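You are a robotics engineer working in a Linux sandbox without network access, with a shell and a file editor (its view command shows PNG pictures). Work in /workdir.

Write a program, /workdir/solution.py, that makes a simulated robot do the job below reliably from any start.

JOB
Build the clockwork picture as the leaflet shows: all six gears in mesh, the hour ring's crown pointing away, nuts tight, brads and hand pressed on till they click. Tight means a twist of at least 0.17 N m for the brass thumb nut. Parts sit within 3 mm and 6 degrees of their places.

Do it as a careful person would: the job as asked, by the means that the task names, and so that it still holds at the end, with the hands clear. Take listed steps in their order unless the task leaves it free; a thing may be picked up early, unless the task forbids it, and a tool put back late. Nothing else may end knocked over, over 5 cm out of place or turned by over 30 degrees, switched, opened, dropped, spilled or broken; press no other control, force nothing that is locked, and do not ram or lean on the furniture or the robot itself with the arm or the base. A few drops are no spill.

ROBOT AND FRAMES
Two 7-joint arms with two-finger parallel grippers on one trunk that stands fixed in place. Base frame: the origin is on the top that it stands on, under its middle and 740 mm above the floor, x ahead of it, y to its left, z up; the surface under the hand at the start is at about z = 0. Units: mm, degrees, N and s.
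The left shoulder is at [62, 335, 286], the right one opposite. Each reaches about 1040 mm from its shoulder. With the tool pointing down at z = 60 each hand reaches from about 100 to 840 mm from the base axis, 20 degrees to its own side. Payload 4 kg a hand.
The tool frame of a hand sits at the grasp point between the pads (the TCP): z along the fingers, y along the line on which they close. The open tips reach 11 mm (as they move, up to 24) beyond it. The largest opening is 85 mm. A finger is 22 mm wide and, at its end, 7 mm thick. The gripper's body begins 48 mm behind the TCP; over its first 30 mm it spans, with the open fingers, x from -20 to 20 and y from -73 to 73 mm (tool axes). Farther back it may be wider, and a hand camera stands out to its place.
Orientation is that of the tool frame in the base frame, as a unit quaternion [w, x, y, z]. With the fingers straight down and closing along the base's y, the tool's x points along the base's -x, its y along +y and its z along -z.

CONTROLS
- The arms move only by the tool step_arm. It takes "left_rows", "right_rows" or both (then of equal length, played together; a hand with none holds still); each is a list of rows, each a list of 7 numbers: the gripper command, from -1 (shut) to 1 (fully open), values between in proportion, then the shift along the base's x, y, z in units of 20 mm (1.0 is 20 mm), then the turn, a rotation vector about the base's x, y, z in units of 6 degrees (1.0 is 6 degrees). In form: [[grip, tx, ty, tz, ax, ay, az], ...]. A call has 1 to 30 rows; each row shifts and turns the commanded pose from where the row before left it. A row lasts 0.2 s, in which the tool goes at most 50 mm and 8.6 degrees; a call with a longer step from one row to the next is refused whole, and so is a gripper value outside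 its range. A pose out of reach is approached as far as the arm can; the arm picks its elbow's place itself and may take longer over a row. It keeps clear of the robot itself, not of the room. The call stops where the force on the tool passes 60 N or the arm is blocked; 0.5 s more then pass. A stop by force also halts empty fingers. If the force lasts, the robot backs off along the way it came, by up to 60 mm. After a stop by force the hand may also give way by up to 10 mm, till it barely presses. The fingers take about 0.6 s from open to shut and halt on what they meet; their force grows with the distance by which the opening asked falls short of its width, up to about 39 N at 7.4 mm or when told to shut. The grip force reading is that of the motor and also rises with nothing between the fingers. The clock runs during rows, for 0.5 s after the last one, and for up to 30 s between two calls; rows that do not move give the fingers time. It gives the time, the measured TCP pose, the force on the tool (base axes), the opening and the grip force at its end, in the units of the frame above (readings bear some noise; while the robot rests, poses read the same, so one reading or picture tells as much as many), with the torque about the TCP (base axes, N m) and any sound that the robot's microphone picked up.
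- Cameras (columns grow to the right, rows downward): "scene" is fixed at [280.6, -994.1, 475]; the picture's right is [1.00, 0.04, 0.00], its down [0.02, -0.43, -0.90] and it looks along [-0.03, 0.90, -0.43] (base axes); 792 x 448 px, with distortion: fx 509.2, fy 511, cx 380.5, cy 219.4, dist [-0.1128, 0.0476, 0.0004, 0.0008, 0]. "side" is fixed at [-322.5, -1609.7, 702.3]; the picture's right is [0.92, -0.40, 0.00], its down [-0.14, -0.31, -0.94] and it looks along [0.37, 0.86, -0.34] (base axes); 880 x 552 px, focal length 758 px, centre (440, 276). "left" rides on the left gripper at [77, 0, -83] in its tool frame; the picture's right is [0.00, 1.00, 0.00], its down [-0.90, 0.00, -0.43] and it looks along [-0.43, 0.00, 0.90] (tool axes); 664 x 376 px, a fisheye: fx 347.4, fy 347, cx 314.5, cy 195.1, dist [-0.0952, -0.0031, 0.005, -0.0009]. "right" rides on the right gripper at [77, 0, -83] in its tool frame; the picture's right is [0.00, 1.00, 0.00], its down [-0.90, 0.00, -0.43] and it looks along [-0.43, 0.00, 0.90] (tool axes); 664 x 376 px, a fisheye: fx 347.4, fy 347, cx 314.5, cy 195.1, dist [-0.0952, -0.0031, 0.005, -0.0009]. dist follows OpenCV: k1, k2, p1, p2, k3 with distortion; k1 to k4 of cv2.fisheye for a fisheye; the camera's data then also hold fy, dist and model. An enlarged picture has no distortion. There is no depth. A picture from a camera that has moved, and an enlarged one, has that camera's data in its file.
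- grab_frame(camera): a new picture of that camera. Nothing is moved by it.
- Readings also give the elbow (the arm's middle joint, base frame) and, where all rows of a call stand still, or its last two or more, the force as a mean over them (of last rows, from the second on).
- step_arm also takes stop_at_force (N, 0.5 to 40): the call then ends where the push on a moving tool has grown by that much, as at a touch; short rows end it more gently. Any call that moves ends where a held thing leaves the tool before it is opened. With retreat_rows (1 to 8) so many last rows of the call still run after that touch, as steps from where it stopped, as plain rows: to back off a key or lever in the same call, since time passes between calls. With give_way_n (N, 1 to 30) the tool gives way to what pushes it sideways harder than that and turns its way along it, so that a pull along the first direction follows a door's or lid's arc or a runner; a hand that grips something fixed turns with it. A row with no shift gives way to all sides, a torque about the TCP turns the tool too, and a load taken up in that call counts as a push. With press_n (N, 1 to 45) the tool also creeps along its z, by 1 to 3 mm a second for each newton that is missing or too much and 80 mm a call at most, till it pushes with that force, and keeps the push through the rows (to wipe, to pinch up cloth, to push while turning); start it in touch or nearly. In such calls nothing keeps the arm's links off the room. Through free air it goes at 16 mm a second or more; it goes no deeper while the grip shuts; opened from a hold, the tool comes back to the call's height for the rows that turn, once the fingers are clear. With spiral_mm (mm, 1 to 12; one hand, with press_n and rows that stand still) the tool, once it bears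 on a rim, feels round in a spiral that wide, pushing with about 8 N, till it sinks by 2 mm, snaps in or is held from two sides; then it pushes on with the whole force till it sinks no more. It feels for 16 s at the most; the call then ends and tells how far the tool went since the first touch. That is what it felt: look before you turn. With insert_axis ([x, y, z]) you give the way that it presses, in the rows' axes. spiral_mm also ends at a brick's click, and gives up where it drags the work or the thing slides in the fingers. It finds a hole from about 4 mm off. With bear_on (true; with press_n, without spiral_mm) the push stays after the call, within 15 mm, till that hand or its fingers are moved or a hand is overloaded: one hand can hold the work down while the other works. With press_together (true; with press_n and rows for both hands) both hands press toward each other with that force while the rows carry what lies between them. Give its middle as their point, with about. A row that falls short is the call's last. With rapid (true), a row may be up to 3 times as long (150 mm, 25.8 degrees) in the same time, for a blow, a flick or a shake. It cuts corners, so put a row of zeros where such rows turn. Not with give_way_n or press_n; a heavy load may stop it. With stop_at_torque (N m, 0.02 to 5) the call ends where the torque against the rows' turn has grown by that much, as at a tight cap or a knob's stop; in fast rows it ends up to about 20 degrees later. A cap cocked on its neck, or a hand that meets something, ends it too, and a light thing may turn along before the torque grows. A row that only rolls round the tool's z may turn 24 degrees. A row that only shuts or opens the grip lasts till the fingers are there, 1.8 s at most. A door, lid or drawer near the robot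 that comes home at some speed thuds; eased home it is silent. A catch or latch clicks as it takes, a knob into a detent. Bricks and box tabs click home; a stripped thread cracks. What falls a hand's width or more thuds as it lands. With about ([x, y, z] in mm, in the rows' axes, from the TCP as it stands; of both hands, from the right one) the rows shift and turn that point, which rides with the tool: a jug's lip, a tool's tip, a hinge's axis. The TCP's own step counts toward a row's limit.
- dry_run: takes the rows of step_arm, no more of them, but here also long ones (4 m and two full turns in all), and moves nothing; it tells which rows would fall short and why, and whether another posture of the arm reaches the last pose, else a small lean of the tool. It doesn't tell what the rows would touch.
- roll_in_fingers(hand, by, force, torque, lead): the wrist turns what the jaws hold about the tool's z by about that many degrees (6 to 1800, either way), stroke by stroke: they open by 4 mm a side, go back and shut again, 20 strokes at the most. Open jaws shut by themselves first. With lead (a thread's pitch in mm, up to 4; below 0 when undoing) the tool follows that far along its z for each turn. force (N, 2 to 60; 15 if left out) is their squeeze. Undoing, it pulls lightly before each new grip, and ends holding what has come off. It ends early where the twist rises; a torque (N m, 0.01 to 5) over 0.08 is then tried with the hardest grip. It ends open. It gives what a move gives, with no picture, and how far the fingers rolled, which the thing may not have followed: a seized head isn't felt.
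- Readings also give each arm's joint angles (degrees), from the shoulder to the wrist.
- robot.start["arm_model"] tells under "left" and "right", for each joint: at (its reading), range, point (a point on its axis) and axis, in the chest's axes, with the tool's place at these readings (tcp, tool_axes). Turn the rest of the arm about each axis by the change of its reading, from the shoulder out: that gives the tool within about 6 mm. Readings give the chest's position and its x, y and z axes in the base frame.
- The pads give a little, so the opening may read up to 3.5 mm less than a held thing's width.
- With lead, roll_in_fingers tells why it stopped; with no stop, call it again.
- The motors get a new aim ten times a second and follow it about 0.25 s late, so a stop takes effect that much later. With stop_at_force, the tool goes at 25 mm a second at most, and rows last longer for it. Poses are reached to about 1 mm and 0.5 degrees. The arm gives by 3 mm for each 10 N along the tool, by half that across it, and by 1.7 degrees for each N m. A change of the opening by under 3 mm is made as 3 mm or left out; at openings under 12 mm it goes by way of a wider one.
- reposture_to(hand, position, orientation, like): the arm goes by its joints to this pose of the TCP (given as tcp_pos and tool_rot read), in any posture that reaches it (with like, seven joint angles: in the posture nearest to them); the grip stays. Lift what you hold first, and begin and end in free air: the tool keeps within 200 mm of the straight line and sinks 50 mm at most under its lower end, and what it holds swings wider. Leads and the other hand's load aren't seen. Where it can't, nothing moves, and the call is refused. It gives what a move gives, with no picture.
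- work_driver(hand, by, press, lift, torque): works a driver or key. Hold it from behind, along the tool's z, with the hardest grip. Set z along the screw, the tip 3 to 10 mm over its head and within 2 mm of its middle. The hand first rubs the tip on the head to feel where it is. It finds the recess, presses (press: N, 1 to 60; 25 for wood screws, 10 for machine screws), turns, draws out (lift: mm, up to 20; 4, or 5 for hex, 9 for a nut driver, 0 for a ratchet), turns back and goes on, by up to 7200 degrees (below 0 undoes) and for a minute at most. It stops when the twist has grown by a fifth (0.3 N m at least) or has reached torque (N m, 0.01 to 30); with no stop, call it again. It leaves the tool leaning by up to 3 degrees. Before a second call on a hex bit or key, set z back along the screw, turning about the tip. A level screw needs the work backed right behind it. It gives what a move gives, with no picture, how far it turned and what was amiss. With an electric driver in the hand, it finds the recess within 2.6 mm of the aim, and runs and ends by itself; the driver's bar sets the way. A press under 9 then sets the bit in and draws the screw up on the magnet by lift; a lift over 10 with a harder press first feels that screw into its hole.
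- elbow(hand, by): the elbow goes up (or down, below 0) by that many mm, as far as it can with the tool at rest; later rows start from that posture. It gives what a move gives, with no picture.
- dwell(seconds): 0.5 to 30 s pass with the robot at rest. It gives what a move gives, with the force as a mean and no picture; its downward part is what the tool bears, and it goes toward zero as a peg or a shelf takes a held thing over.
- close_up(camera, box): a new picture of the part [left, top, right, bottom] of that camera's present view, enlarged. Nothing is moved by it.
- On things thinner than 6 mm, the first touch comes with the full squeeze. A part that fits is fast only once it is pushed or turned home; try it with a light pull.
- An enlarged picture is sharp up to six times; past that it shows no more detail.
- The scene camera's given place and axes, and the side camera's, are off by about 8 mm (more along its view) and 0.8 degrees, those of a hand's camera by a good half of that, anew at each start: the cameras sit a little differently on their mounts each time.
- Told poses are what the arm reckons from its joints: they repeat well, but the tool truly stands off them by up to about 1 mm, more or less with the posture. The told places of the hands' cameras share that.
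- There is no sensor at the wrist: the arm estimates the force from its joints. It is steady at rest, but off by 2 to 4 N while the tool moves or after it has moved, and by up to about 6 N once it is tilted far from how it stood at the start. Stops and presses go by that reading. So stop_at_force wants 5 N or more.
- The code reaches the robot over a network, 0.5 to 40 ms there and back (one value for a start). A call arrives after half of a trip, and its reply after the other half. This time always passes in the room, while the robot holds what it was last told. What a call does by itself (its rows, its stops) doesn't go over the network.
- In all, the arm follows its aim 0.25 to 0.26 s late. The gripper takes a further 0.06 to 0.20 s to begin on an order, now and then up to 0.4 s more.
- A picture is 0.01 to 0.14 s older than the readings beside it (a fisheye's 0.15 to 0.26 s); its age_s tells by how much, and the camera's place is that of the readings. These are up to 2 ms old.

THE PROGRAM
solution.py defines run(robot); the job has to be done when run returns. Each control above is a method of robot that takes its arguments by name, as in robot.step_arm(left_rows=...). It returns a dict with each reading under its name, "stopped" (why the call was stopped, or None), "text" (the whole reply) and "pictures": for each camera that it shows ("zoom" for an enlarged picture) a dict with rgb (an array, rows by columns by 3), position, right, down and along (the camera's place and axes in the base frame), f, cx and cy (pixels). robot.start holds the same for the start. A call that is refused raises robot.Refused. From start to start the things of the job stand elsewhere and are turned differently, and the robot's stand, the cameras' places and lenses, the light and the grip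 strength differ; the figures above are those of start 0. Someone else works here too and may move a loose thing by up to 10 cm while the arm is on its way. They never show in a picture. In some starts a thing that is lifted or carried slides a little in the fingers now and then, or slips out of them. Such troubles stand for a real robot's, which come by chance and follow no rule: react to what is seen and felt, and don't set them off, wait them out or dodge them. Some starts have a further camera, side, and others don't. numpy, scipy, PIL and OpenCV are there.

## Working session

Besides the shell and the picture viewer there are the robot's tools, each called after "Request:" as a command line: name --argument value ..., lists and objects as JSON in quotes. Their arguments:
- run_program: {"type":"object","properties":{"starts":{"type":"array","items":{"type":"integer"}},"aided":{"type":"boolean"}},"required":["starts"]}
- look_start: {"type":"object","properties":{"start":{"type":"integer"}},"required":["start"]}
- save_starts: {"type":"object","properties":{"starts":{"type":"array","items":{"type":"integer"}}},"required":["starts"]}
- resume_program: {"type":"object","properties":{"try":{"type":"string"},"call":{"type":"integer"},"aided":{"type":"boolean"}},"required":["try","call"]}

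Start 0 reads:
clock: 0.0
left_tcp_pos: [366.0, 87.3, 338.8]
left_tool_rot: [0.0, -0.001, 1.0, 0.0]
left_wrist_force: [0.0, 0.0, 0.0]
left_torque: [0.0, 0.0, 0.0]
left_opening: 85.1
left_finger_force: 0.1
left_joint angles: [24.4, 12.0, -17.4, 87.7, 3.6, 80.9, 137.9]
left_elbow: [140.1, 300.1, 697.7]
right_tcp_pos: [479.3, -354.9, 301.1]
right_tool_rot: [0.001, 0.0, 1.0, 0.0]
right_wrist_force: [0.0, 0.0, 0.0]
right_torque: [0.0, 0.0, 0.0]
right_opening: 85.1
right_finger_force: 0.0
right_joint angles: [44.2, 27.6, 73.9, 90.4, -26.7, 82.2, -148.5]
right_elbow: [211.1, -196.9, 656.0]
chest position: [0.1, 0.0, 285.7]
chest axes: [[1.0, 0.0004, 0.0], [-0.0004, 1.0, 0.0], [0.0, 0.0, 1.0]]
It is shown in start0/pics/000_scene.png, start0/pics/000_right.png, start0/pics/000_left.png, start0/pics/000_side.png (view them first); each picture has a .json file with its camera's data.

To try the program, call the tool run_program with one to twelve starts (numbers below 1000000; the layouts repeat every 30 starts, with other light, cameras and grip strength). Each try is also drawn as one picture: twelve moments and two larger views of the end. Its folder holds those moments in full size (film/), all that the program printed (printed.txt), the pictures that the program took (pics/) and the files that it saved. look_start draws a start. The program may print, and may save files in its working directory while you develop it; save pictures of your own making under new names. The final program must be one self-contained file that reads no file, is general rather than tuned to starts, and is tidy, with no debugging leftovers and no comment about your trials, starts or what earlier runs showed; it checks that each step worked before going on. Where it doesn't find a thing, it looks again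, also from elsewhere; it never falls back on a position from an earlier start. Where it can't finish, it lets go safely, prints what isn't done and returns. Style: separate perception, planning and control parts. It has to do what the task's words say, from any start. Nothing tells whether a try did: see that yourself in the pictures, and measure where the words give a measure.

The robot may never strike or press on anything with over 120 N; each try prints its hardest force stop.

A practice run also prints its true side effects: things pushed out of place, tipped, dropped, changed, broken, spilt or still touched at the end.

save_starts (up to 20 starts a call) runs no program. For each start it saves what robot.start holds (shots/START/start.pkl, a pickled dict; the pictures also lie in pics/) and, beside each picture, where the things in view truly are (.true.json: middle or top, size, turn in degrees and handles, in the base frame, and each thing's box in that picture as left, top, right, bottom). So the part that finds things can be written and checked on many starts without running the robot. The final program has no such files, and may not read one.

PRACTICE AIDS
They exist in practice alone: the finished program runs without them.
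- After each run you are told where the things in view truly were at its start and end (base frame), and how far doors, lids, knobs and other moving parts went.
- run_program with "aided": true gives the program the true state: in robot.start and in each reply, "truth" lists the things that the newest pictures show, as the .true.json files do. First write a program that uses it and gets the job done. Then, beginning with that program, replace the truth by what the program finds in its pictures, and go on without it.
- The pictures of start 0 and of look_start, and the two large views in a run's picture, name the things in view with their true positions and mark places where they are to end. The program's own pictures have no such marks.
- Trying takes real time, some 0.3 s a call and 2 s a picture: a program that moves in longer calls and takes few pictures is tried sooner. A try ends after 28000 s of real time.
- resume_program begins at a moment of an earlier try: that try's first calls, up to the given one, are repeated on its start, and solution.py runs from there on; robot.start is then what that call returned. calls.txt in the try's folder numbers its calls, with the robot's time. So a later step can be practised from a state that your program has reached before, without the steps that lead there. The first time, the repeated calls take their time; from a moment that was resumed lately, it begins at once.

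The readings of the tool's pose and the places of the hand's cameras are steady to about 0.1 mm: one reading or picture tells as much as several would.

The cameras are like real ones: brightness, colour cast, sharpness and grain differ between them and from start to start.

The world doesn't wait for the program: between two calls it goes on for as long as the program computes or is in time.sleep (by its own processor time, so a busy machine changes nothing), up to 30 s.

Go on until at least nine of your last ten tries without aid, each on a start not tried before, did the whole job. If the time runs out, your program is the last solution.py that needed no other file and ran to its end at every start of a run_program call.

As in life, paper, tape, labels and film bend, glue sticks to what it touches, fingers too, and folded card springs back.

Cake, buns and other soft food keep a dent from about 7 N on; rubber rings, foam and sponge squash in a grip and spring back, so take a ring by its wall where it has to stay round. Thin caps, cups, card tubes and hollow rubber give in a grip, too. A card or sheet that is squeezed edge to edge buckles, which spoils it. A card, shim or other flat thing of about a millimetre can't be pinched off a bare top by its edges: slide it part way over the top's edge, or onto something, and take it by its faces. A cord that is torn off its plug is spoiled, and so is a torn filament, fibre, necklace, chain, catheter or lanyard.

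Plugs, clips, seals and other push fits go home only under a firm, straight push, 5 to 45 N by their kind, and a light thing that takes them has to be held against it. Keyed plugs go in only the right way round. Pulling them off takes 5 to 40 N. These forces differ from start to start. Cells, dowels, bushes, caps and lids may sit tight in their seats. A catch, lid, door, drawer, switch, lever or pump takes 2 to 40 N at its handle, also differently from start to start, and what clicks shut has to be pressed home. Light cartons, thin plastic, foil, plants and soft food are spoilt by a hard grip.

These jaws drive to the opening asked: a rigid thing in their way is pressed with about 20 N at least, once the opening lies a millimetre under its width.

```bash
cd /workdir; ls -laR . | head -60; nproc; free -g; python3 -c "import cv2, numpy, scipy; print(cv2.__version__, numpy.__version__, scipy.__version__)"
```

```text
.:
total 16
drwxr-xr-x  4 agent agent 4096 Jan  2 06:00 .
drwxr-xr-x 22 root  root  4096 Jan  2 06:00 ..
drwxr-xr-x  2 agent agent 4096 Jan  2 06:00 pics
drwxr-xr-x  3 agent agent 4096 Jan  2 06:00 start0

./pics:
total 8
drwxr-xr-x 2 agent agent 4096 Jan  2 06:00 .
drwxr-xr-x 4 agent agent 4096 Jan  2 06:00 ..

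./start0:
total 12
drwxr-xr-x 3 agent agent 4096 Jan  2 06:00 .
drwxr-xr-x 4 agent agent 4096 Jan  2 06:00 ..
drwxr-xr-x 2 agent agent 4096 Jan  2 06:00 pics

./start0/pics:
total 1700
drwxr-xr-x 2 agent agent   4096 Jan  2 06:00 .
drwxr-xr-x 3 agent agent   4096 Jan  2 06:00 ..
-rw-r--r-- 1 agent agent    269 Jan  1  1970 000_left.json
-rw-r--r-- 1 agent agent 364583 Jan  1  1970 000_left.png
-rw-r--r-- 1 agent agent    269 Jan  1  1970 000_right.json
-rw-r--r-- 1 agent agent 351217 Jan  1  1970 000_right.png
-rw-r--r-- 1 agent agent    273 Jan  1  1970 000_scene.json
-rw-r--r-- 1 agent agent 479265 Jan  1  1970 000_scene.png
-rw-r--r-- 1 agent agent    198 Jan  1  1970 000_side.json
-rw-r--r-- 1 agent agent 509861 Jan  1  1970 000_side.png
2
               total        used        free      shared  buff/cache   available
Mem:               3           0           3           0           0           3
Swap:              0           0           0
4.12.0 2.3.5 1.16.1
```

View /workdir/start0/pics/000_scene.png

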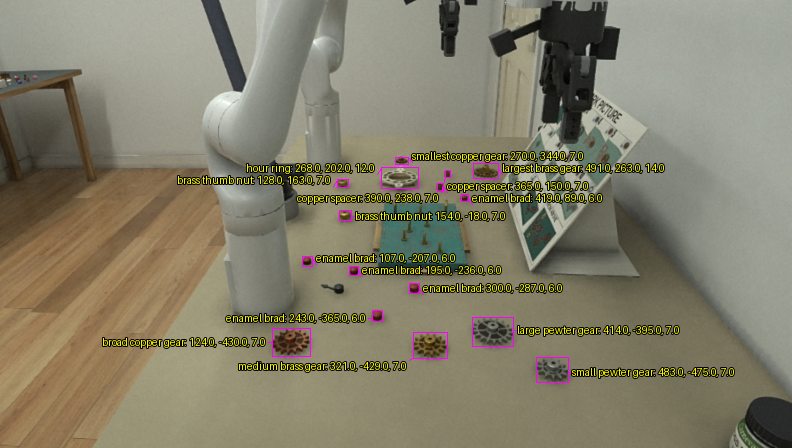

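View /workdir/start0/pics/000_right.png

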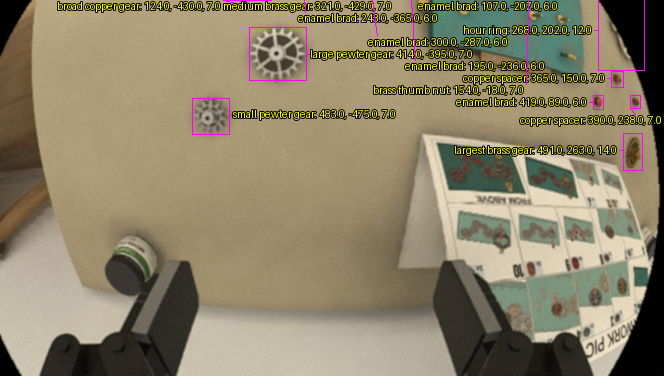

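View /workdir/start0/pics/000_left.png

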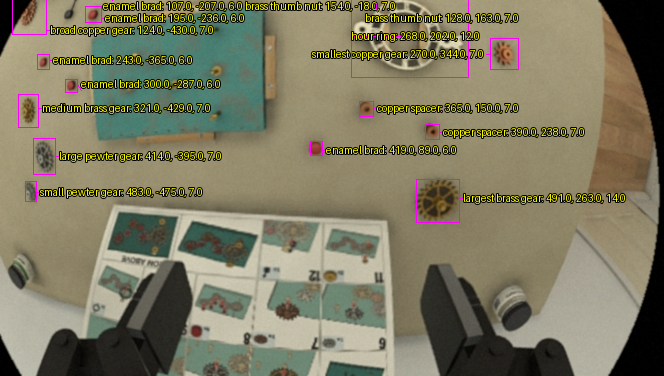

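View /workdir/start0/pics/000_side.png

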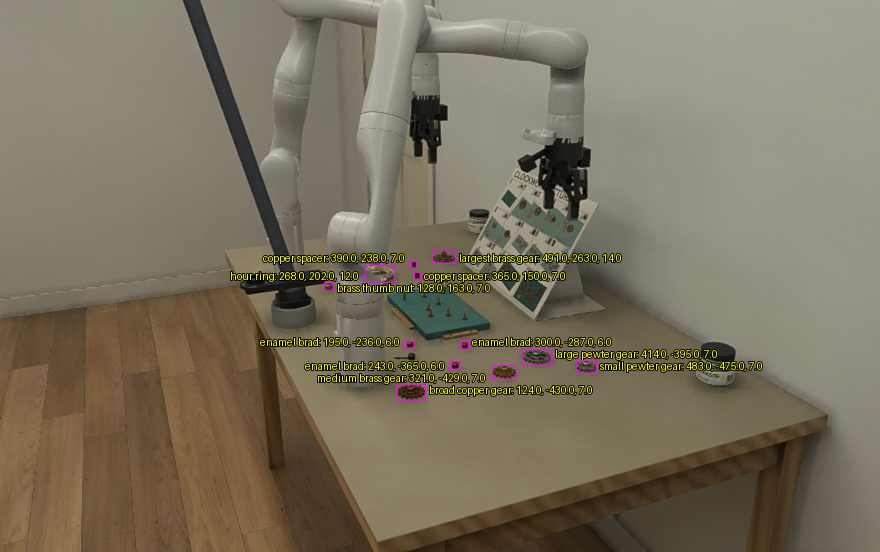

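Request:
save_starts --starts '[0,1,2,3,4,5,6,7,8,9]'

```text
shots/0: start.pkl, pics/000_scene.true.json, pics/000_right.true.json, pics/000_left.true.json, pics/000_side.true.json
shots/1: start.pkl, pics/000_scene.true.json, pics/000_right.true.json, pics/000_left.true.json, pics/000_side.true.json
shots/2: start.pkl, pics/000_scene.true.json, pics/000_right.true.json, pics/000_left.true.json, pics/000_side.true.json
shots/3: start.pkl, pics/000_scene.true.json, pics/000_right.true.json, pics/000_left.true.json, pics/000_side.true.json
shots/4: start.pkl, pics/000_scene.true.json, pics/000_right.true.json, pics/000_left.true.json, pics/000_side.true.json
shots/5: start.pkl, pics/000_scene.true.json, pics/000_right.true.json, pics/000_left.true.json, pics/000_side.true.json
shots/6: start.pkl, pics/000_scene.true.json, pics/000_right.true.json, pics/000_left.true.json, pics/000_side.true.json
shots/7: start.pkl, pics/000_scene.true.json, pics/000_right.true.json, pics/000_left.true.json, pics/000_side.true.json
shots/8: start.pkl, pics/000_scene.true.json, pics/000_right.true.json, pics/000_left.true.json, pics/000_side.true.json
shots/9: start.pkl, pics/000_scene.true.json, pics/000_right.true.json, pics/000_left.true.json, pics/000_side.true.json
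```

```bash
cd /workdir; cat start0/pics/*.json; ls -R shots | head -40
```

```text
{"position": [288.7, 86.1, 420.6], "right": [-0.0032, 1.0, -0.0008], "down": [0.9038, 0.0033, 0.4281], "along": [0.4281, 0.0006, -0.9038], "f": 347.4, "cx": 314.5, "cy": 195.1, "fy": 347.0, "dist": [-0.0952, -0.0031, 0.005, -0.0009], "model": "fisheye", "age_s": 0.187}{"position": [402.3, -355.3, 382.9], "right": [-0.002, 1.0, -0.0015], "down": [0.903, 0.0024, 0.4296], "along": [0.4296, -0.0005, -0.903], "f": 347.4, "cx": 314.5, "cy": 195.1, "fy": 347.0, "dist": [-0.0952, -0.0031, 0.005, -0.0009], "model": "fisheye", "age_s": 0.221}{"position": [280.6, -994.1, 475.0], "right": [0.9993, 0.0383, 0.0], "down": [0.0165, -0.4291, -0.9031], "along": [-0.0346, 0.9024, -0.4294], "f": 509.2, "cx": 380.5, "cy": 219.4, "fy": 511.0, "dist": [-0.1128, 0.0476, 0.0004, 0.0008, 0], "model": "radial", "age_s": 0.044}{"position": [-322.5, -1609.7, 702.3], "right": [0.9172, -0.3984, 0.0], "down": [-0.1352, -0.3112, -0.9407], "along": [0.3748, 0.8628, -0.3393], "f": 758.3, "cx": 440.0, "cy": 276.0, "age_s": 0.014}shots:
0
1
2
3
4
5
6
7
8
9

shots/0:
pics
start.pkl

shots/0/pics:
000_left.json
000_left.png
000_left.true.json
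000_right.json
000_right.png
000_right.true.json
000_scene.json
000_scene.png
000_scene.true.json
000_side.json
000_side.png
000_side.true.json

shots/1:
pics
start.pkl

shots/1/pics:
000_left.json
000_left.png
000_left.true.json
000_right.json
000_right.png
```

```bash
cd /workdir; cat shots/0/pics/000_scene.true.json; echo; python3 -c "
import pickle
d=pickle.load(open('shots/0/start.pkl','rb'))
for k,v in d.items():
    if k=='pictures':
        for c,p in v.items(): print(c,{a:(b.shape if a=='rgb' else b) for a,b in p.items()})
    else: print(k,':',v)
"
```

```text
{"time_s": 0.0, "things": [{"name": "largest brass gear", "centre": [491.0, 263.0, 14.0], "size": [65.0, 65.0, 28.0], "yaw": -48.0, "tilt": 0, "foot_top_z": [0.0, 28.0], "box": [473, 163, 498, 178]}, {"name": "large pewter gear", "centre": [414.0, -395.0, 7.0], "size": [59.0, 59.0, 14.0], "yaw": -113.0, "tilt": 0, "foot_top_z": [0.0, 14.0], "box": [472, 317, 513, 346]}, {"name": "smallest copper gear", "centre": [270.0, 344.0, 7.0], "size": [35.0, 34.0, 14.0], "yaw": -70.0, "tilt": 0, "foot_top_z": [0.0, 14.0], "box": [395, 157, 408, 164]}, {"name": "medium brass gear", "centre": [321.0, -429.0, 7.0], "size": [47.0, 46.0, 14.0], "yaw": -7.0, "tilt": 0, "foot_top_z": [0.0, 14.0], "box": [413, 332, 447, 358]}, {"name": "small pewter gear", "centre": [483.0, -475.0, 7.0], "size": [41.0, 41.0, 14.0], "yaw": -10.0, "tilt": 0, "foot_top_z": [0.0, 14.0], "box": [536, 357, 568, 382]}, {"name": "broad copper gear", "centre": [124.0, -430.0, 7.0], "size": [53.0, 53.0, 14.0], "yaw": -154.0, "tilt": 0, "foot_top_z": [0.0, 14.0], "box": [272, 328, 310, 356]}, {"name": "copper spacer", "centre": [365.0, 150.0, 7.0], "size": [15.0, 15.0, 14.0], "yaw": -83.0, "tilt": 0, "foot_top_z": [0.0, 14.0], "box": [437, 183, 443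, 191]}, {"name": "copper spacer", "centre": [390.0, 238.0, 7.0], "size": [15.0, 15.0, 14.0], "yaw": -120.0, "tilt": 0, "foot_top_z": [0.0, 14.0], "box": [445, 170, 450, 177]}, {"name": "hour ring", "centre": [268.0, 202.0, 12.0], "size": [90.0, 139.0, 5.0], "yaw": -1.0, "tilt": 0, "foot_top_z": [9.0, 14.0], "box": [381, 167, 418, 188]}, {"name": "enamel brad", "centre": [243.0, -365.0, 6.0], "size": [16.0, 16.0, 11.0], "yaw": -154.0, "tilt": 0, "foot_top_z": [0.0, 11.0], "box": [372, 310, 382, 321]}, {"name": "enamel brad", "centre": [107.0, -207.0, 6.0], "size": [16.0, 16.0, 11.0], "yaw": -25.0, "tilt": 0, "foot_top_z": [0.0, 11.0], "box": [302, 256, 312, 266]}, {"name": "enamel brad", "centre": [300.0, -287.0, 6.0], "size": [16.0, 16.0, 11.0], "yaw": -11.0, "tilt": 0, "foot_top_z": [0.0, 11.0], "box": [409, 283, 419, 293]}, {"name": "enamel brad", "centre": [195.0, -236.0, 6.0], "size": [16.0, 16.0, 11.0], "yaw": -177.0, "tilt": 0, "foot_top_z": [0.0, 11.0], "box": [349, 266, 358, 275]}, {"name": "enamel brad", "centre": [419.0, 89.0, 6.0], "size": [16.0, 16.0, 11.0], "yaw": -128.0, "tilt": 0, "foot_top_z": [0.0, 11.0], "box": [461, 194, 468, 201]}, {"name": "brass thumb nut", "centre": [154.0, -18.0, 7.0], "size": [25.0, 25.0, 14.0], "yaw": -128.0, "tilt": 0, "foot_top_z": [0.0, 14.0], "box": [339, 210, 351, 220]}, {"name": "brass thumb nut", "centre": [128.0, 163.0, 7.0], "size": [25.0, 25.0, 14.0], "yaw": 22.0, "tilt": 0, "foot_top_z": [0.0, 14.0], "box": [337, 179, 348, 187]}]}
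stopped : None
text : clock: 0.0
left_tcp_pos: [366.0, 87.3, 338.8]
left_tool_rot: [0.0, -0.001, 1.0, 0.0]
left_wrist_force: [0.0, 0.0, 0.0]
left_torque: [0.0, 0.0, 0.0]
left_opening: 85.1
left_finger_force: 0.1
left_joint angles: [24.4, 12.0, -17.4, 87.7, 3.6, 80.9, 137.9]
left_elbow: [140.1, 300.1, 697.7]
right_tcp_pos: [479.3, -354.9, 301.1]
right_tool_rot: [0.001, 0.0, 1.0, 0.0]
right_wrist_force: [0.0, 0.0, 0.0]
right_torque: [0.0, 0.0, 0.0]
right_opening: 85.1
right_finger_force: 0.0
right_joint angles: [44.2, 27.6, 73.9, 90.4, -26.7, 82.2, -148.5]
right_elbow: [211.1, -196.9, 656.0]
chest position: [0.1, 0.0, 285.7]
chest axes: [[1.0, 0.0004, 0.0], [-0.0004, 1.0, 0.0], [0.0, 0.0, 1.0]]
clock : 0.0
left_tcp_pos : [366.0, 87.3, 338.8]
left_tool_rot : [0.0, -0.001, 1.0, 0.0]
left_wrist_force : [0.0, 0.0, 0.0]
left_torque : [0.0, 0.0, 0.0]
left_opening : 85.1
left_finger_force : 0.1
left_joint angles : [24.4, 12.0, -17.4, 87.7, 3.6, 80.9, 137.9]
left_elbow : [140.1, 300.1, 697.7]
right_tcp_pos : [479.3, -354.9, 301.1]
right_tool_rot : [0.001, 0.0, 1.0, 0.0]
right_wrist_force : [0.0, 0.0, 0.0]
right_torque : [0.0, 0.0, 0.0]
right_opening : 85.1
right_finger_force : 0.0
right_joint angles : [44.2, 27.6, 73.9, 90.4, -26.7, 82.2, -148.5]
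right_elbow : [211.1, -196.9, 656.0]
chest position : [0.1, 0.0, 285.7]
chest axes : [[1.0, 0.0004, 0.0], [-0.0004, 1.0, 0.0], [0.0, 0.0, 1.0]]
scene {'position': array([ 280.6, -994.1,  475. ]), 'right': array([0.9993, 0.0383, 0.    ]), 'down': array([ 0.0165, -0.4291, -0.9031]), 'along': array([-0.0346,  0.9024, -0.4294]), 'f': 509.2, 'cx': 380.5, 'cy': 219.4, 'fy': 511.0, 'dist': array([-0.1128,  0.0476,  0.0004,  0.0008,  0.    ]), 'model': 'radial', 'age_s': 0.044, 'rgb': (448, 792, 3)}
right {'position': array([ 402.3, -355.3,  382.9]), 'right': array([-0.002 ,  1.    , -0.0015]), 'down': array([0.903 , 0.0024, 0.4296]), 'along': array([ 4.296e-01, -5.000e-04, -9.030e-01]), 'f': 347.4, 'cx': 314.5, 'cy': 195.1, 'fy': 347.0, 'dist': array([-0.0952, -0.0031,  0.005 , -0.0009]), 'model': 'fisheye', 'age_s': 0.221, 'rgb': (376, 664, 3)}
left {'position': array([288.7,  86.1, 420.6]), 'right': array([-3.2e-03,  1.0e+00, -8.0e-04]), 'down': array([0.9038, 0.0033, 0.4281]), 'along': array([ 4.281e-01,  6.000e-04, -9.038e-01]), 'f': 347.4, 'cx': 314.5, 'cy': 195.1, 'fy': 347.0, 'dist': array([-0.0952, -0.0031,  0.005 , -0.0009]), 'model': 'fisheye', 'age_s': 0.187, 'rgb': (376, 664, 3)}
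side {'position': array([ -322.5, -1609.7,   702.3]), 'right': array([ 0.9172, -0.3984,  0.    ]), 'down': array([-0.1352, -0.3112, -0.9407]), 'along': array([ 0.3748,  0.8628, -0.3393]), 'f': 758.3, 'cx': 440.0, 'cy': 276.0, 'age_s': 0.014, 'rgb': (552, 880, 3)}
arm_model : {'left': {'at': [24.37, 11.95, -17.44, 87.74, 3.58, 80.88, 137.92], 'range': [[-175.0, 175.0], [-126.0, 126.0], [-175.0, 175.0], [2.0, 145.0], [-175.0, 175.0], [-117.0, 117.0], [-175.0, 175.0]], 'point': [[60.0, 330.0, -128.3], [62.2, 334.9, 0.0], [104.5, 322.7, 205.9], [140.0, 300.0, 412.1], [288.7, 157.5, 379.3], [366.3, 87.3, 362.5], [366.0, 87.2, 195.1]], 'axis': [[0.0, 0.0, -1.0], [0.4126, 0.9109, 0.0], [0.1887, -0.0855, 0.9783], [0.6607, 0.7481, -0.0621], [0.7335, -0.6609, -0.1589], [0.6694, 0.7429, -0.0004], [-0.0006, 0.0, -1.0]], 'slides': [False, False, False, False, False, False, False], 'tcp': [366.0, 87.2, 53.0], 'tool_axes': [[-1.0, -0.0011, 0.0006], [-0.0011, 1.0, 0.0], [-0.0006, 0.0, -1.0]]}, 'right': {'at': [44.24, 27.59, 73.86, 90.38, -26.69, 82.21, -148.47], 'range': [[-175.0, 175.0], [-126.0, 126.0], [-175.0, 175.0], [2.0, 145.0], [-175.0, 175.0], [-117.0, 117.0], [-175.0, 175.0]], 'point': [[60.0, -330.0, -128.3], [63.7, -333.9, 0.0], [138.0, -270.4, 186.5], [210.5, -197.4, 370.1], [389.1, -300.4, 339.2], [478.7, -355.2, 324.9], [478.9, -355.0, 157.5]], 'axis': [[0.0, 0.0, 1.0], [-0.6977, 0.7164, 0.0], [-0.3318, -0.3231, -0.8863], [0.4159, 0.7931, -0.4449], [-0.8445, 0.5184, 0.1347], [0.5232, 0.8522, 0.0002], [-0.0009, 0.0003, 1.0]], 'slides': [False, False, False, False, False, False, False], 'tcp': [479.0, -355.1, 15.4], 'tool_axes': [[-1.0, 0.0002, -0.0009], [0.0002, 1.0, -0.0003], [0.0009, -0.0003, -1.0]]}}
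```

```bash
cd /workdir; python3 -c "
import json,glob,pickle
for s in range(10):
    seen={}
    for f in sorted(glob.glob(f'shots/{s}/pics/*.true.json')):
        for t in json.load(open(f))['things']:
            seen[(t['name'],tuple(t.get('centre',t.get('top',[]))))]=t
    d=pickle.load(open(f'shots/{s}/start.pkl','rb'))
    print('START',s,d['left_tcp_pos'],d['right_tcp_pos'],d['left_tool_rot'],d['right_tool_rot'],d['chest position'],list(d['pictures']))
    for k,t in sorted(seen.items()):
        print('  ',{a:b for a,b in t.items() if a!='box'})
" | cut -c1-200 | head -80
```

```text
START 0 [366.0, 87.3, 338.8] [479.3, -354.9, 301.1] [0.0, -0.001, 1.0, 0.0] [0.001, 0.0, 1.0, 0.0] [0.1, 0.0, 285.7] ['scene', 'right', 'left', 'side']
   {'name': 'brass thumb nut', 'centre': [128.0, 163.0, 7.0], 'size': [25.0, 25.0, 14.0], 'yaw': 22.0, 'tilt': 0, 'foot_top_z': [0.0, 14.0]}
   {'name': 'brass thumb nut', 'centre': [154.0, -18.0, 7.0], 'size': [25.0, 25.0, 14.0], 'yaw': -128.0, 'tilt': 0, 'foot_top_z': [0.0, 14.0]}
   {'name': 'broad copper gear', 'centre': [124.0, -430.0, 7.0], 'size': [53.0, 53.0, 14.0], 'yaw': -154.0, 'tilt': 0, 'foot_top_z': [0.0, 14.0]}
   {'name': 'copper spacer', 'centre': [365.0, 150.0, 7.0], 'size': [15.0, 15.0, 14.0], 'yaw': -83.0, 'tilt': 0, 'foot_top_z': [0.0, 14.0]}
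   {'name': 'copper spacer', 'centre': [390.0, 238.0, 7.0], 'size': [15.0, 15.0, 14.0], 'yaw': -120.0, 'tilt': 0, 'foot_top_z': [0.0, 14.0]}
   {'name': 'enamel brad', 'centre': [107.0, -207.0, 6.0], 'size': [16.0, 16.0, 11.0], 'yaw': -25.0, 'tilt': 0, 'foot_top_z': [0.0, 11.0]}
   {'name': 'enamel brad', 'centre': [195.0, -236.0, 6.0], 'size': [16.0, 16.0, 11.0], 'yaw': -177.0, 'tilt': 0, 'foot_top_z': [0.0, 11.0]}
   {'name': 'enamel brad', 'centre': [243.0, -365.0, 6.0], 'size': [16.0, 16.0, 11.0], 'yaw': -154.0, 'tilt': 0, 'foot_top_z': [0.0, 11.0]}
   {'name': 'enamel brad', 'centre': [300.0, -287.0, 6.0], 'size': [16.0, 16.0, 11.0], 'yaw': -11.0, 'tilt': 0, 'foot_top_z': [0.0, 11.0]}
   {'name': 'enamel brad', 'centre': [419.0, 89.0, 6.0], 'size': [16.0, 16.0, 11.0], 'yaw': -128.0, 'tilt': 0, 'foot_top_z': [0.0, 11.0]}
   {'name': 'hour ring', 'centre': [268.0, 202.0, 12.0], 'size': [90.0, 139.0, 5.0], 'yaw': -1.0, 'tilt': 0, 'foot_top_z': [9.0, 14.0]}
   {'name': 'large pewter gear', 'centre': [414.0, -395.0, 7.0], 'size': [59.0, 59.0, 14.0], 'yaw': -113.0, 'tilt': 0, 'foot_top_z': [0.0, 14.0]}
   {'name': 'largest brass gear', 'centre': [491.0, 263.0, 14.0], 'size': [65.0, 65.0, 28.0], 'yaw': -48.0, 'tilt': 0, 'foot_top_z': [0.0, 28.0]}
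   {'name': 'medium brass gear', 'centre': [321.0, -429.0, 7.0], 'size': [47.0, 46.0, 14.0], 'yaw': -7.0, 'tilt': 0, 'foot_top_z': [0.0, 14.0]}
   {'name': 'small pewter gear', 'centre': [483.0, -475.0, 7.0], 'size': [41.0, 41.0, 14.0], 'yaw': -10.0, 'tilt': 0, 'foot_top_z': [0.0, 14.0]}
   {'name': 'smallest copper gear', 'centre': [270.0, 344.0, 7.0], 'size': [35.0, 34.0, 14.0], 'yaw': -70.0, 'tilt': 0, 'foot_top_z': [0.0, 14.0]}
START 1 [444.8, 311.3, 312.1] [454.1, -72.7, 276.9] [0.0, -0.001, 1.0, 0.0] [0.001, 0.0, 1.0, 0.001] [-0.1, -0.0, 285.8] ['scene', 'right', 'left', 'side']
   {'name': 'brass thumb nut', 'centre': [126.0, 137.0, 7.0], 'size': [25.0, 25.0, 14.0], 'yaw': -127.0, 'tilt': 0, 'foot_top_z': [0.0, 14.0]}
   {'name': 'brass thumb nut', 'centre': [403.0, 425.0, 7.0], 'size': [25.0, 25.0, 14.0], 'yaw': 59.0, 'tilt': 0, 'foot_top_z': [0.0, 14.0]}
   {'name': 'broad copper gear', 'centre': [327.0, -115.0, 7.0], 'size': [53.0, 53.0, 14.0], 'yaw': -92.0, 'tilt': 0, 'foot_top_z': [0.0, 14.0]}
   {'name': 'copper spacer', 'centre': [117.0, 224.0, 7.0], 'size': [15.0, 15.0, 14.0], 'yaw': 29.0, 'tilt': 0, 'foot_top_z': [0.0, 14.0]}
   {'name': 'copper spacer', 'centre': [421.0, 499.0, 7.0], 'size': [15.0, 15.0, 14.0], 'yaw': 176.0, 'tilt': 0, 'foot_top_z': [0.0, 14.0]}
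   {'name': 'enamel brad', 'centre': [224.0, -64.0, 6.0], 'size': [16.0, 16.0, 11.0], 'yaw': -168.0, 'tilt': 0, 'foot_top_z': [0.0, 11.0]}
   {'name': 'enamel brad', 'centre': [228.0, -394.0, 6.0], 'size': [16.0, 16.0, 11.0], 'yaw': -7.0, 'tilt': 0, 'foot_top_z': [0.0, 11.0]}
   {'name': 'enamel brad', 'centre': [251.0, -109.0, 6.0], 'size': [16.0, 16.0, 11.0], 'yaw': -120.0, 'tilt': 0, 'foot_top_z': [0.0, 11.0]}
   {'name': 'enamel brad', 'centre': [351.0, 404.0, 6.0], 'size': [16.0, 16.0, 11.0], 'yaw': -12.0, 'tilt': 0, 'foot_top_z': [0.0, 11.0]}
   {'name': 'enamel brad', 'centre': [475.0, -15.0, 6.0], 'size': [16.0, 16.0, 11.0], 'yaw': 158.0, 'tilt': 0, 'foot_top_z': [0.0, 11.0]}
   {'name': 'hour ring', 'centre': [257.0, 406.0, 12.0], 'size': [90.0, 139.0, 5.0], 'yaw': -11.0, 'tilt': 0, 'foot_top_z': [9.0, 14.0]}
   {'name': 'large pewter gear', 'centre': [582.0, -130.0, 7.0], 'size': [59.0, 59.0, 14.0], 'yaw': 47.0, 'tilt': 0, 'foot_top_z': [0.0, 14.0]}
   {'name': 'largest brass gear', 'centre': [428.0, 315.0, 14.0], 'size': [65.0, 65.0, 28.0], 'yaw': -140.0, 'tilt': 0, 'foot_top_z': [0.0, 28.0]}
   {'name': 'medium brass gear', 'centre': [389.0, -339.0, 7.0], 'size': [47.0, 46.0, 14.0], 'yaw': -51.0, 'tilt': 0, 'foot_top_z': [0.0, 14.0]}
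   {'name': 'small pewter gear', 'centre': [256.0, -272.0, 7.0], 'size': [41.0, 41.0, 14.0], 'yaw': 90.0, 'tilt': 0, 'foot_top_z': [0.0, 14.0]}
   {'name': 'smallest copper gear', 'centre': [279.0, 269.0, 7.0], 'size': [35.0, 34.0, 14.0], 'yaw': -83.0, 'tilt': 0, 'foot_top_z': [0.0, 14.0]}
START 2 [419.9, 187.3, 269.3] [486.1, -243.2, 266.9] [0.0, -0.001, 1.0, 0.0] [0.001, 0.001, 1.0, 0.0] [-0.0, -0.3, 285.9] ['scene', 'right', 'left', 'side']
   {'name': 'brass thumb nut', 'centre': [305.0, 269.0, 7.0], 'size': [25.0, 25.0, 14.0], 'yaw': 99.0, 'tilt': 0, 'foot_top_z': [0.0, 14.0]}
   {'name': 'brass thumb nut', 'centre': [421.0, 300.0, 7.0], 'size': [25.0, 25.0, 14.0], 'yaw': -98.0, 'tilt': 0, 'foot_top_z': [0.0, 14.0]}
   {'name': 'broad copper gear', 'centre': [393.0, -456.0, 7.0], 'size': [53.0, 53.0, 14.0], 'yaw': 180.0, 'tilt': 0, 'foot_top_z': [0.0, 14.0]}
   {'name': 'copper spacer', 'centre': [73.0, 101.0, 7.0], 'size': [15.0, 15.0, 14.0], 'yaw': -109.0, 'tilt': 0, 'foot_top_z': [0.0, 14.0]}
   {'name': 'copper spacer', 'centre': [189.0, 74.0, 7.0], 'size': [15.0, 15.0, 14.0], 'yaw': -156.0, 'tilt': 0, 'foot_top_z': [0.0, 14.0]}
   {'name': 'enamel brad', 'centre': [158.0, -133.0, 6.0], 'size': [16.0, 16.0, 11.0], 'yaw': -118.0, 'tilt': 0, 'foot_top_z': [0.0, 11.0]}
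   {'name': 'enamel brad', 'centre': [182.0, -270.0, 6.0], 'size': [16.0, 16.0, 11.0], 'yaw': 54.0, 'tilt': 0, 'foot_top_z': [0.0, 11.0]}
   {'name': 'enamel brad', 'centre': [201.0, -429.0, 6.0], 'size': [16.0, 16.0, 11.0], 'yaw': 125.0, 'tilt': 0, 'foot_top_z': [0.0, 11.0]}
   {'name': 'enamel brad', 'centre': [218.0, 323.0, 6.0], 'size': [16.0, 16.0, 11.0], 'yaw': 105.0, 'tilt': 0, 'foot_top_z': [0.0, 11.0]}
   {'name': 'enamel brad', 'centre': [224.0, -388.0, 6.0], 'size': [16.0, 16.0, 11.0], 'yaw': 157.0, 'tilt': 0, 'foot_top_z': [0.0, 11.0]}
   {'name': 'hour ring', 'centre': [215.0, 202.0, 12.0], 'size': [90.0, 139.0, 5.0], 'yaw': 0.0, 'tilt': 0, 'foot_top_z': [9.0, 14.0]}
   {'name': 'large pewter gear', 'centre': [63.0, -510.0, 7.0], 'size': [59.0, 59.0, 14.0], 'yaw': 103.0, 'tilt': 0, 'foot_top_z': [0.0, 14.0]}
   {'name': 'largest brass gear', 'centre': [315.0, 161.0, 14.0], 'size': [65.0, 65.0, 28.0], 'yaw': -93.0, 'tilt': 0, 'foot_top_z': [0.0, 28.0]}
   {'name': 'medium brass gear', 'centre': [125.0, -12.0, 7.0], 'size': [47.0, 46.0, 14.0], 'yaw': -110.0, 'tilt': 0, 'foot_top_z': [0.0, 14.0]}
   {'name': 'small pewter gear', 'centre': [302.0, -362.0, 7.0], 'size': [41.0, 41.0, 14.0], 'yaw': -75.0, 'tilt': 0, 'foot_top_z': [0.0, 14.0]}
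   {'name': 'smallest copper gear', 'centre': [491.0, 229.0, 7.0], 'size': [35.0, 34.0, 14.0], 'yaw': 167.0, 'tilt': 0, 'foot_top_z': [0.0, 14.0]}
START 3 [416.3, 626.6, 270.3] [376.3, 7.4, 279.8] [0.0, 0.001, 1.0, 0.0] [0.0, 0.0, 1.0, 0.0] [0.1, -0.1, 285.9] ['scene', 'right', 'left', 'side']
   {'name': 'brass thumb nut', 'centre': [115.0, 137.0, 7.0], 'size': [25.0, 25.0, 14.0], 'yaw': -94.0, 'tilt': 0, 'foot_top_z': [0.0, 14.0]}
   {'name': 'brass thumb nut', 'centre': [390.0, 466.0, 7.0], 'size': [25.0, 25.0, 14.0], 'yaw': -165.0, 'tilt': 0, 'foot_top_z': [0.0, 14.0]}
   {'name': 'broad copper gear', 'centre': [304.0, -103.0, 7.0], 'size': [53.0, 53.0, 14.0], 'yaw': -27.0, 'tilt': 0, 'foot_top_z': [0.0, 14.0]}
   {'name': 'copper spacer', 'centre': [98.0, 402.0, 7.0], 'size': [15.0, 15.0, 14.0], 'yaw': -4.0, 'tilt': 0, 'foot_top_z': [0.0, 14.0]}
   {'name': 'copper spacer', 'centre': [278.0, 338.0, 7.0], 'size': [15.0, 15.0, 14.0], 'yaw': -31.0, 'tilt': 0, 'foot_top_z': [0.0, 14.0]}
   {'name': 'enamel brad', 'centre': [46.0, -242.0, 6.0], 'size': [16.0, 16.0, 11.0], 'yaw': -48.0, 'tilt': 0, 'foot_top_z': [0.0, 11.0]}
   {'name': 'enamel brad', 'centre': [148.0, 22.0, 6.0], 'size': [16.0, 16.0, 11.0], 'yaw': -15.0, 'tilt': 0, 'foot_top_z': [0.0, 11.0]}
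   {'name': 'enamel brad', 'centre': [279.0, -178.0, 6.0], 'size': [16.0, 16.0, 11.0], 'yaw': -165.0, 'tilt': 0, 'foot_top_z': [0.0, 11.0]}
   {'name': 'enamel brad', 'centre': [325.0, 434.0, 6.0], 'size': [16.0, 16.0, 11.0], 'yaw': 163.0, 'tilt': 0, 'foot_top_z': [0.0, 11.0]}
   {'name': 'enamel brad', 'centre': [498.0, -51.0, 6.0], 'size': [16.0, 16.0, 11.0], 'yaw': 175.0, 'tilt': 0, 'foot_top_z': [0.0, 11.0]}
   {'name': 'hour ring', 'centre': [219.0, 451.0, 12.0], 'size': [90.0, 139.0, 5.0], 'yaw': 2.0, 'tilt': 0, 'foot_top_z': [9.0, 14.0]}
   {'name': 'large pewter gear', 'centre': [208.0, -110.0, 7.0], 'size': [59.0, 59.0, 14.0], 'yaw': -30.0, 'tilt': 0, 'foot_top_z': [0.0, 14.0]}
   {'name': 'largest brass gear', 'centre': [360.0, 576.0, 14.0], 'size': [65.0, 65.0, 28.0], 'yaw': -99.0, 'tilt': 0, 'foot_top_z': [0.0, 28.0]}
   {'name': 'medium brass gear', 'centre': [29.0, -151.0, 7.0], 'size': [47.0, 46.0, 14.0], 'yaw': 118.0, 'tilt': 0, 'foot_top_z': [0.0, 14.0]}
   {'name': 'small pewter gear', 'centre': [171.0, -280.0, 7.0], 'size': [41.0, 41.0, 14.0], 'yaw': -78.0, 'tilt': 0, 'foot_top_z': [0.0, 14.0]}
   {'name': 'smallest copper gear', 'centre': [148.0, 310.0, 7.0], 'size': [35.0, 34.0, 14.0], 'yaw': 157.0, 'tilt': 0, 'foot_top_z': [0.0, 14.0]}
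START 4 [432.4, 156.2, 281.6] [476.2, -262.4, 312.7] [0.0, 0.0, 1.0, 0.0] [0.0, 0.0, 1.0, 0.0] [-0.2, 0.1, 285.8] ['scene', 'right', 'left', 'side']
   {'name': 'brass thumb nut', 'centre': [318.0, 486.0, 7.0], 'size': [25.0, 25.0, 14.0], 'yaw': 3.0, 'tilt': 0, 'foot_top_z': [0.0, 14.0]}
   {'name': 'brass thumb nut', 'centre': [364.0, 198.0, 7.0], 'size': [25.0, 25.0, 14.0], 'yaw': 39.0, 'tilt': 0, 'foot_top_z': [0.0, 14.0]}
   {'name': 'broad copper gear', 'centre': [311.0, -218.0, 7.0], 'size': [53.0, 53.0, 14.0], 'yaw': -31.0, 'tilt': 0, 'foot_top_z': [0.0, 14.0]}
   {'name': 'copper spacer', 'centre': [233.0, 199.0, 7.0], 'size': [15.0, 15.0, 14.0], 'yaw': 161.0, 'tilt': 0, 'foot_top_z': [0.0, 14.0]}
   {'name': 'copper spacer', 'centre': [400.0, 352.0, 7.0], 'size': [15.0, 15.0, 14.0], 'yaw': -95.0, 'tilt': 0, 'foot_top_z': [0.0, 14.0]}
   {'name': 'enamel brad', 'centre': [164.0, -55.0, 6.0], 'size': [16.0, 16.0, 11.0], 'yaw': -39.0, 'tilt': 0, 'foot_top_z': [0.0, 11.0]}
   {'name': 'enamel brad', 'centre': [169.0, 369.0, 6.0], 'size': [16.0, 16.0, 11.0], 'yaw': 131.0, 'tilt': 0, 'foot_top_z': [0.0, 11.0]}
   {'name': 'enamel brad', 'centre': [300.0, -389.0, 6.0], 'size': [16.0, 16.0, 11.0], 'yaw': -167.0, 'tilt': 0, 'foot_top_z': [0.0, 11.0]}
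   {'name': 'enamel brad', 'centre': [447.0, 30.0, 6.0], 'size': [16.0, 16.0, 11.0], 'yaw': -123.0, 'tilt': 0, 'foot_top_z': [0.0, 11.0]}
   {'name': 'enamel brad', 'centre': [460.0, -170.0, 6.0], 'size': [16.0, 16.0, 11.0], 'yaw': 146.0, 'tilt': 0, 'foot_top_z': [0.0, 11.0]}
   {'name': 'hour ring', 'centre': [265.0, 302.0, 12.0], 'size': [90.0, 139.0, 5.0], 'yaw': 0.0, 'tilt': 0, 'foot_top_z': [9.0, 14.0]}
```

```bash
cd /workdir; python3 -c "
import cv2,numpy as np
ims=[cv2.imread(f'shots/{s}/pics/000_scene.png') for s in range(6)]
print([i.shape for i in ims])
ims=[cv2.resize(i,(792,448)) for i in ims]
cv2.imwrite('pics/m.png',np.vstack([np.hstack(ims[i:i+2]) for i in (0,2,4)]))
"
```

```text
[(448, 792, 3), (448, 792, 3), (448, 792, 3), (448, 792, 3), (448, 792, 3), (448, 792, 3)]
```

View /workdir/pics/m.png

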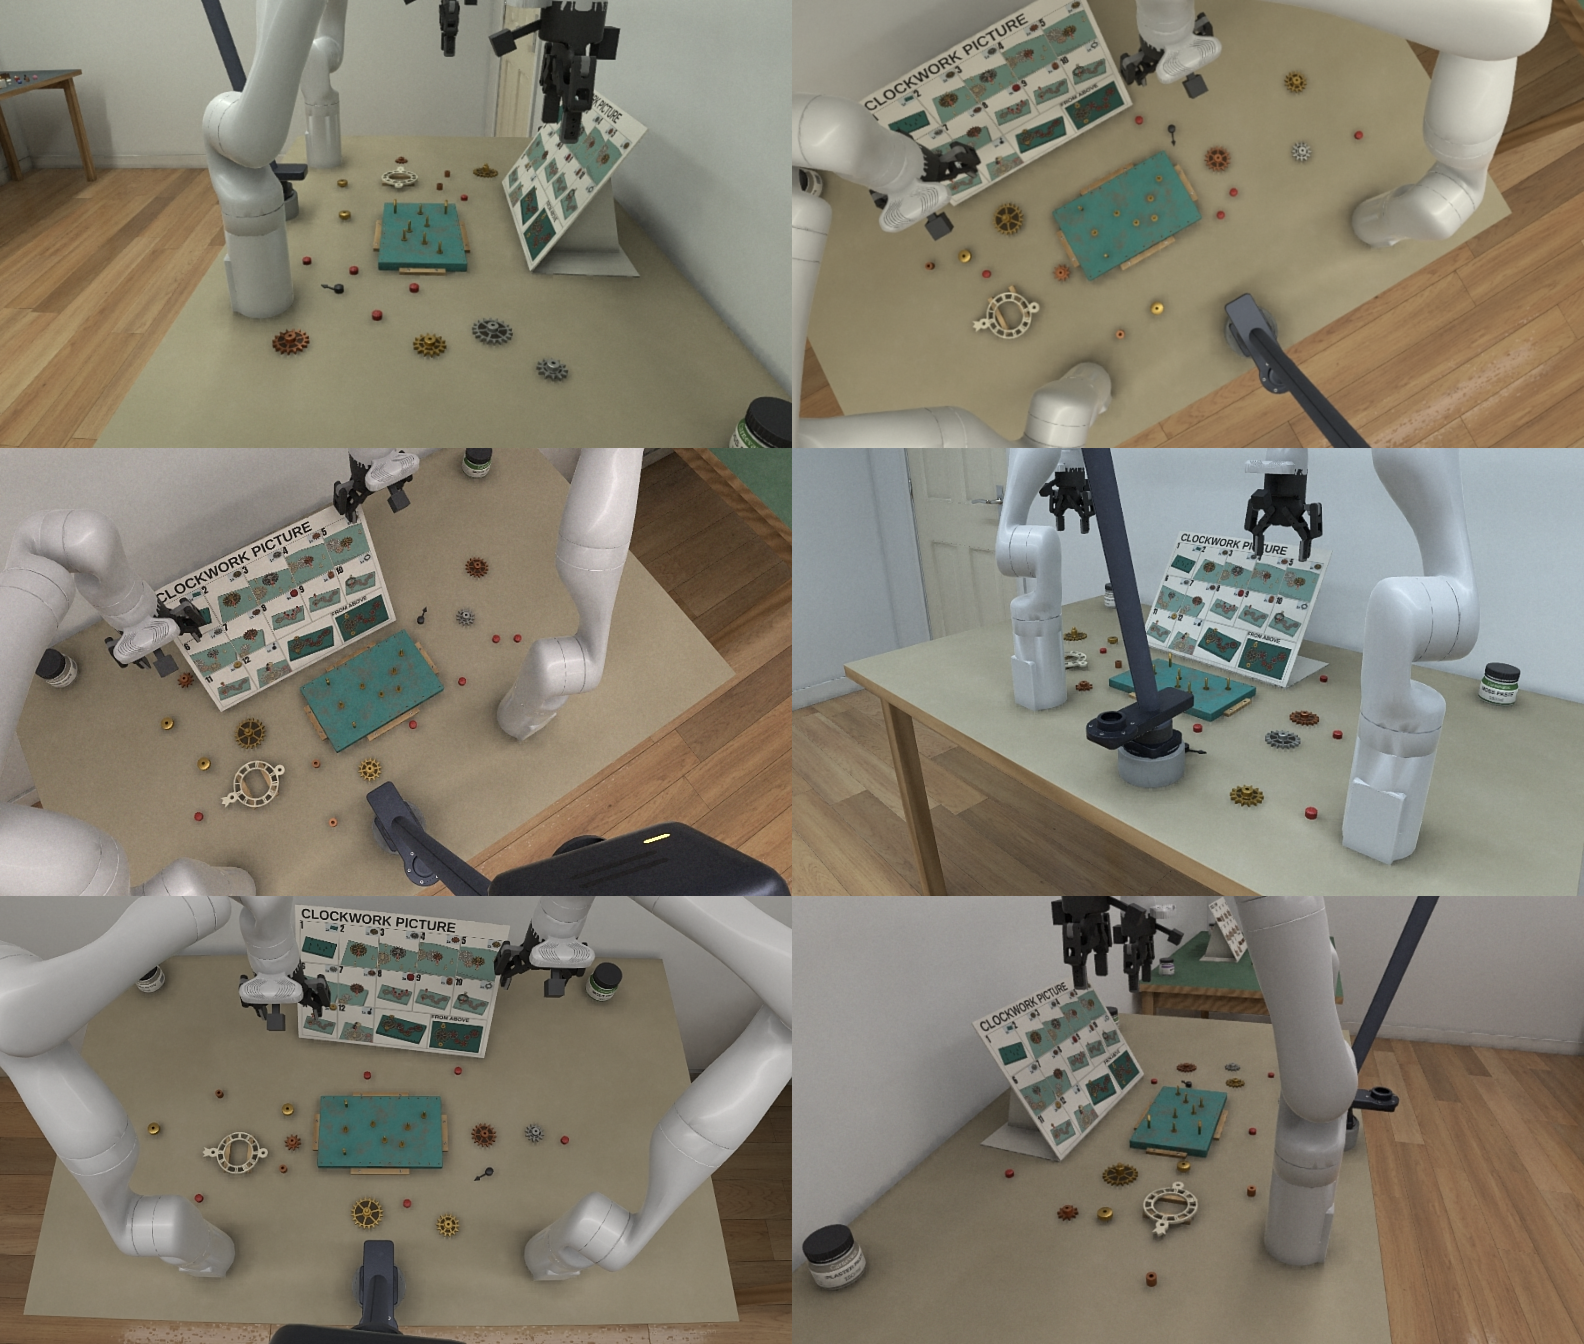

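```bash
cd /workdir; cat > solution.py <<'EOF'
import numpy as np, cv2
def run(robot):
    r=robot.step_arm(left_rows=[[1,-0.5,1.5,0,0,0,0]]*8, right_rows=[[1,-0.5,-1,0,0,0,0]]*8)
    print(r['text']); print(r.keys(), list(r['pictures']))
    r=robot.close_up(camera='scene',box=[285,0,520,170])
    print(r['text']); print({k:(v.shape if k=='rgb' else v) for k,v in r['pictures']['zoom'].items()})
    for box in ([295,20,405,85],[400,25,512,90],[295,60,405,125],[395,65,505,130],[295,95,405,160],[390,105,500,165],[305,185,455,285],[195,220,320,290],[440,220,580,300]):
        r=robot.close_up(camera='scene',box=box)
        print(r['text']); print({k:(v.shape if k=='rgb' else v) for k,v in r['pictures']['zoom'].items()})
EOF
```

```text
(no output)
```

Request:
run_program --starts '[4]' --aided true

```text
start 4: the program ran to its end; ended at 3 s after 11 calls; force stops 0; side effects: none; picture: runs/002_start4/film.png
truly, at the start (base frame, mm): largest brass gear middle [144.0, 25.0, 14.0], turned -136.0 degrees; large pewter gear middle [128.0, -456.0, 7.0], turned -116.0 degrees; smallest copper gear middle [292.0, 184.0, 7.0], turned -169.0 degrees; medium brass gear middle [121.0, -136.0, 7.0], turned -94.0 degrees; small pewter gear middle [316.0, -327.0, 7.0], turned 108.0 degrees; broad copper gear middle [311.0, -218.0, 7.0], turned -31.0 degrees; copper spacer middle [233.0, 199.0, 7.0], turned 161.0 degrees; copper spacer middle [400.0, 352.0, 7.0], turned -95.0 degrees; hour ring middle [265.0, 302.0, 12.0], turned 0.0 degrees; enamel brad middle [300.0, -389.0, 6.0], turned -167.0 degrees; enamel brad middle [164.0, -55.0, 6.0], turned -39.0 degrees; enamel brad middle [460.0, -170.0, 6.0], turned 146.0 degrees; enamel brad middle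 [447.0, 30.0, 6.0], turned -123.0 degrees; enamel brad middle [169.0, 369.0, 6.0], turned 131.0 degrees; brass thumb nut middle [318.0, 486.0, 7.0], turned 3.0 degrees; brass thumb nut middle [364.0, 198.0, 7.0], turned 39.0 degrees
truly, at the end (base frame, mm): largest brass gear middle [144.0, 25.0, 14.0], turned -136.0 degrees; large pewter gear middle [128.0, -456.0, 7.0], turned -116.0 degrees; smallest copper gear middle [292.0, 184.0, 7.0], turned -169.0 degrees; medium brass gear middle [121.0, -136.0, 7.0], turned -94.0 degrees; small pewter gear middle [316.0, -327.0, 7.0], turned 108.0 degrees; broad copper gear middle [311.0, -218.0, 7.0], turned -31.0 degrees; copper spacer middle [233.0, 199.0, 7.0], turned 161.0 degrees; copper spacer middle [400.0, 352.0, 7.0], turned -95.0 degrees; hour ring middle [265.0, 302.0, 12.0], turned 0.0 degrees; enamel brad middle [300.0, -389.0, 6.0], turned -167.0 degrees; enamel brad middle [164.0, -55.0, 6.0], turned -39.0 degrees; enamel brad middle [460.0, -170.0, 6.0], turned 146.0 degrees; enamel brad middle [447.0, 30.0, 6.0], turned -123.0 degrees; enamel brad middle [169.0, 369.0, 6.0], turned 131.0 degrees; brass thumb nut middle [318.0, 486.0, 7.0], turned 3.0 degrees; brass thumb nut middle [364.0, 198.0, 7.0], turned 39.0 degrees
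3699.8, 'cx': 602.8, 'cy': 1342.9, 'age_s': 0.091, 'rgb': (447, 792, 3)}
6.60 times; it has an f, cx and cy of its own
{'position': array([ -89.2,   -9.6, 1112.3]), 'right': array([ 0.0128, -0.9999,  0.    ]), 'down': array([-0.9268, -0.0119, -0.3754]), 'along': array([ 0.3754,  0.0048, -0.9269]), 'f': 3675.7, 'cx': -110.9, 'cy': 1303.3, 'age_s': 0.065, 'rgb': (447, 792, 3)}
6.74 times; it has an f, cx and cy of its own
{'position': array([ -89.2,   -9.6, 1112.3]), 'right': array([ 0.0128, -0.9999,  0.    ]), 'down': array([-0.9268, -0.0119, -0.3754]), 'along': array([ 0.3754,  0.0048, -0.9269]), 'f': 3754.0, 'cx': 604.3, 'cy': 1083.4, 'age_s': 0.115, 'rgb': (447, 792, 3)}
6.71 times; it has an f, cx and cy of its own
{'position': array([ -89.2,   -9.6, 1112.3]), 'right': array([ 0.0128, -0.9999,  0.    ]), 'down': array([-0.9268, -0.0119, -0.3754]), 'along': array([ 0.3754,  0.0048, -0.9269]), 'f': 3739.1, 'cx': -76.4, 'cy': 1047.1, 'age_s': 0.088, 'rgb': (447, 792, 3)}
6.79 times; it has an f, cx and cy of its own
{'position': array([ -89.2,   -9.6, 1112.3]), 'right': array([ 0.0128, -0.9999,  0.    ]), 'down': array([-0.9268, -0.0119, -0.3754]), 'along': array([ 0.3754,  0.0048, -0.9269]), 'f': 3784.2, 'cx': 605.3, 'cy': 849.7, 'age_s': 0.072, 'rgb': (447, 792, 3)}
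7.13 times; it has an f, cx and cy of its own
{'position': array([ -89.2,   -9.6, 1112.3]), 'right': array([ 0.0128, -0.9999,  0.    ]), 'down': array([-0.9268, -0.0119, -0.3754]), 'along': array([ 0.3754,  0.0048, -0.9269]), 'f': 3973.0, 'cx': -68.1, 'cy': 827.3, 'age_s': 0.112, 'rgb': (447, 792, 3)}
4.47 times; it has an f, cx and cy of its own
{'position': array([ -89.2,   -9.6, 1112.3]), 'right': array([ 0.0128, -0.9999,  0.    ]), 'down': array([-0.9268, -0.0119, -0.3754]), 'along': array([ 0.3754,  0.0048, -0.9269]), 'f': 2490.5, 'cx': 398.3, 'cy': 153.5, 'age_s': 0.095, 'rgb': (447, 792, 3)}
6.20 times; it has an f, cx and cy of its own
{'position': array([ -89.2,   -9.6, 1112.3]), 'right': array([ 0.0128, -0.9999,  0.    ]), 'down': array([-0.9268, -0.0119, -0.3754]), 'along': array([ 0.3754,  0.0048, -0.9269]), 'f': 3456.1, 'cx': 1167.9, 'cy': 0.1, 'age_s': 0.079, 'rgb': (447, 792, 3)}
5.53 times; it has an f, cx and cy of its own
{'position': array([ -89.2,   -9.6, 1112.3]), 'right': array([ 0.0128, -0.9999,  0.    ]), 'down': array([-0.9268, -0.0119, -0.3754]), 'along': array([ 0.3754,  0.0048, -0.9269]), 'f': 3077.8, 'cx': -328.2, 'cy': -3.5, 'age_s': 0.052, 'rgb': (447, 792, 3)}
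```

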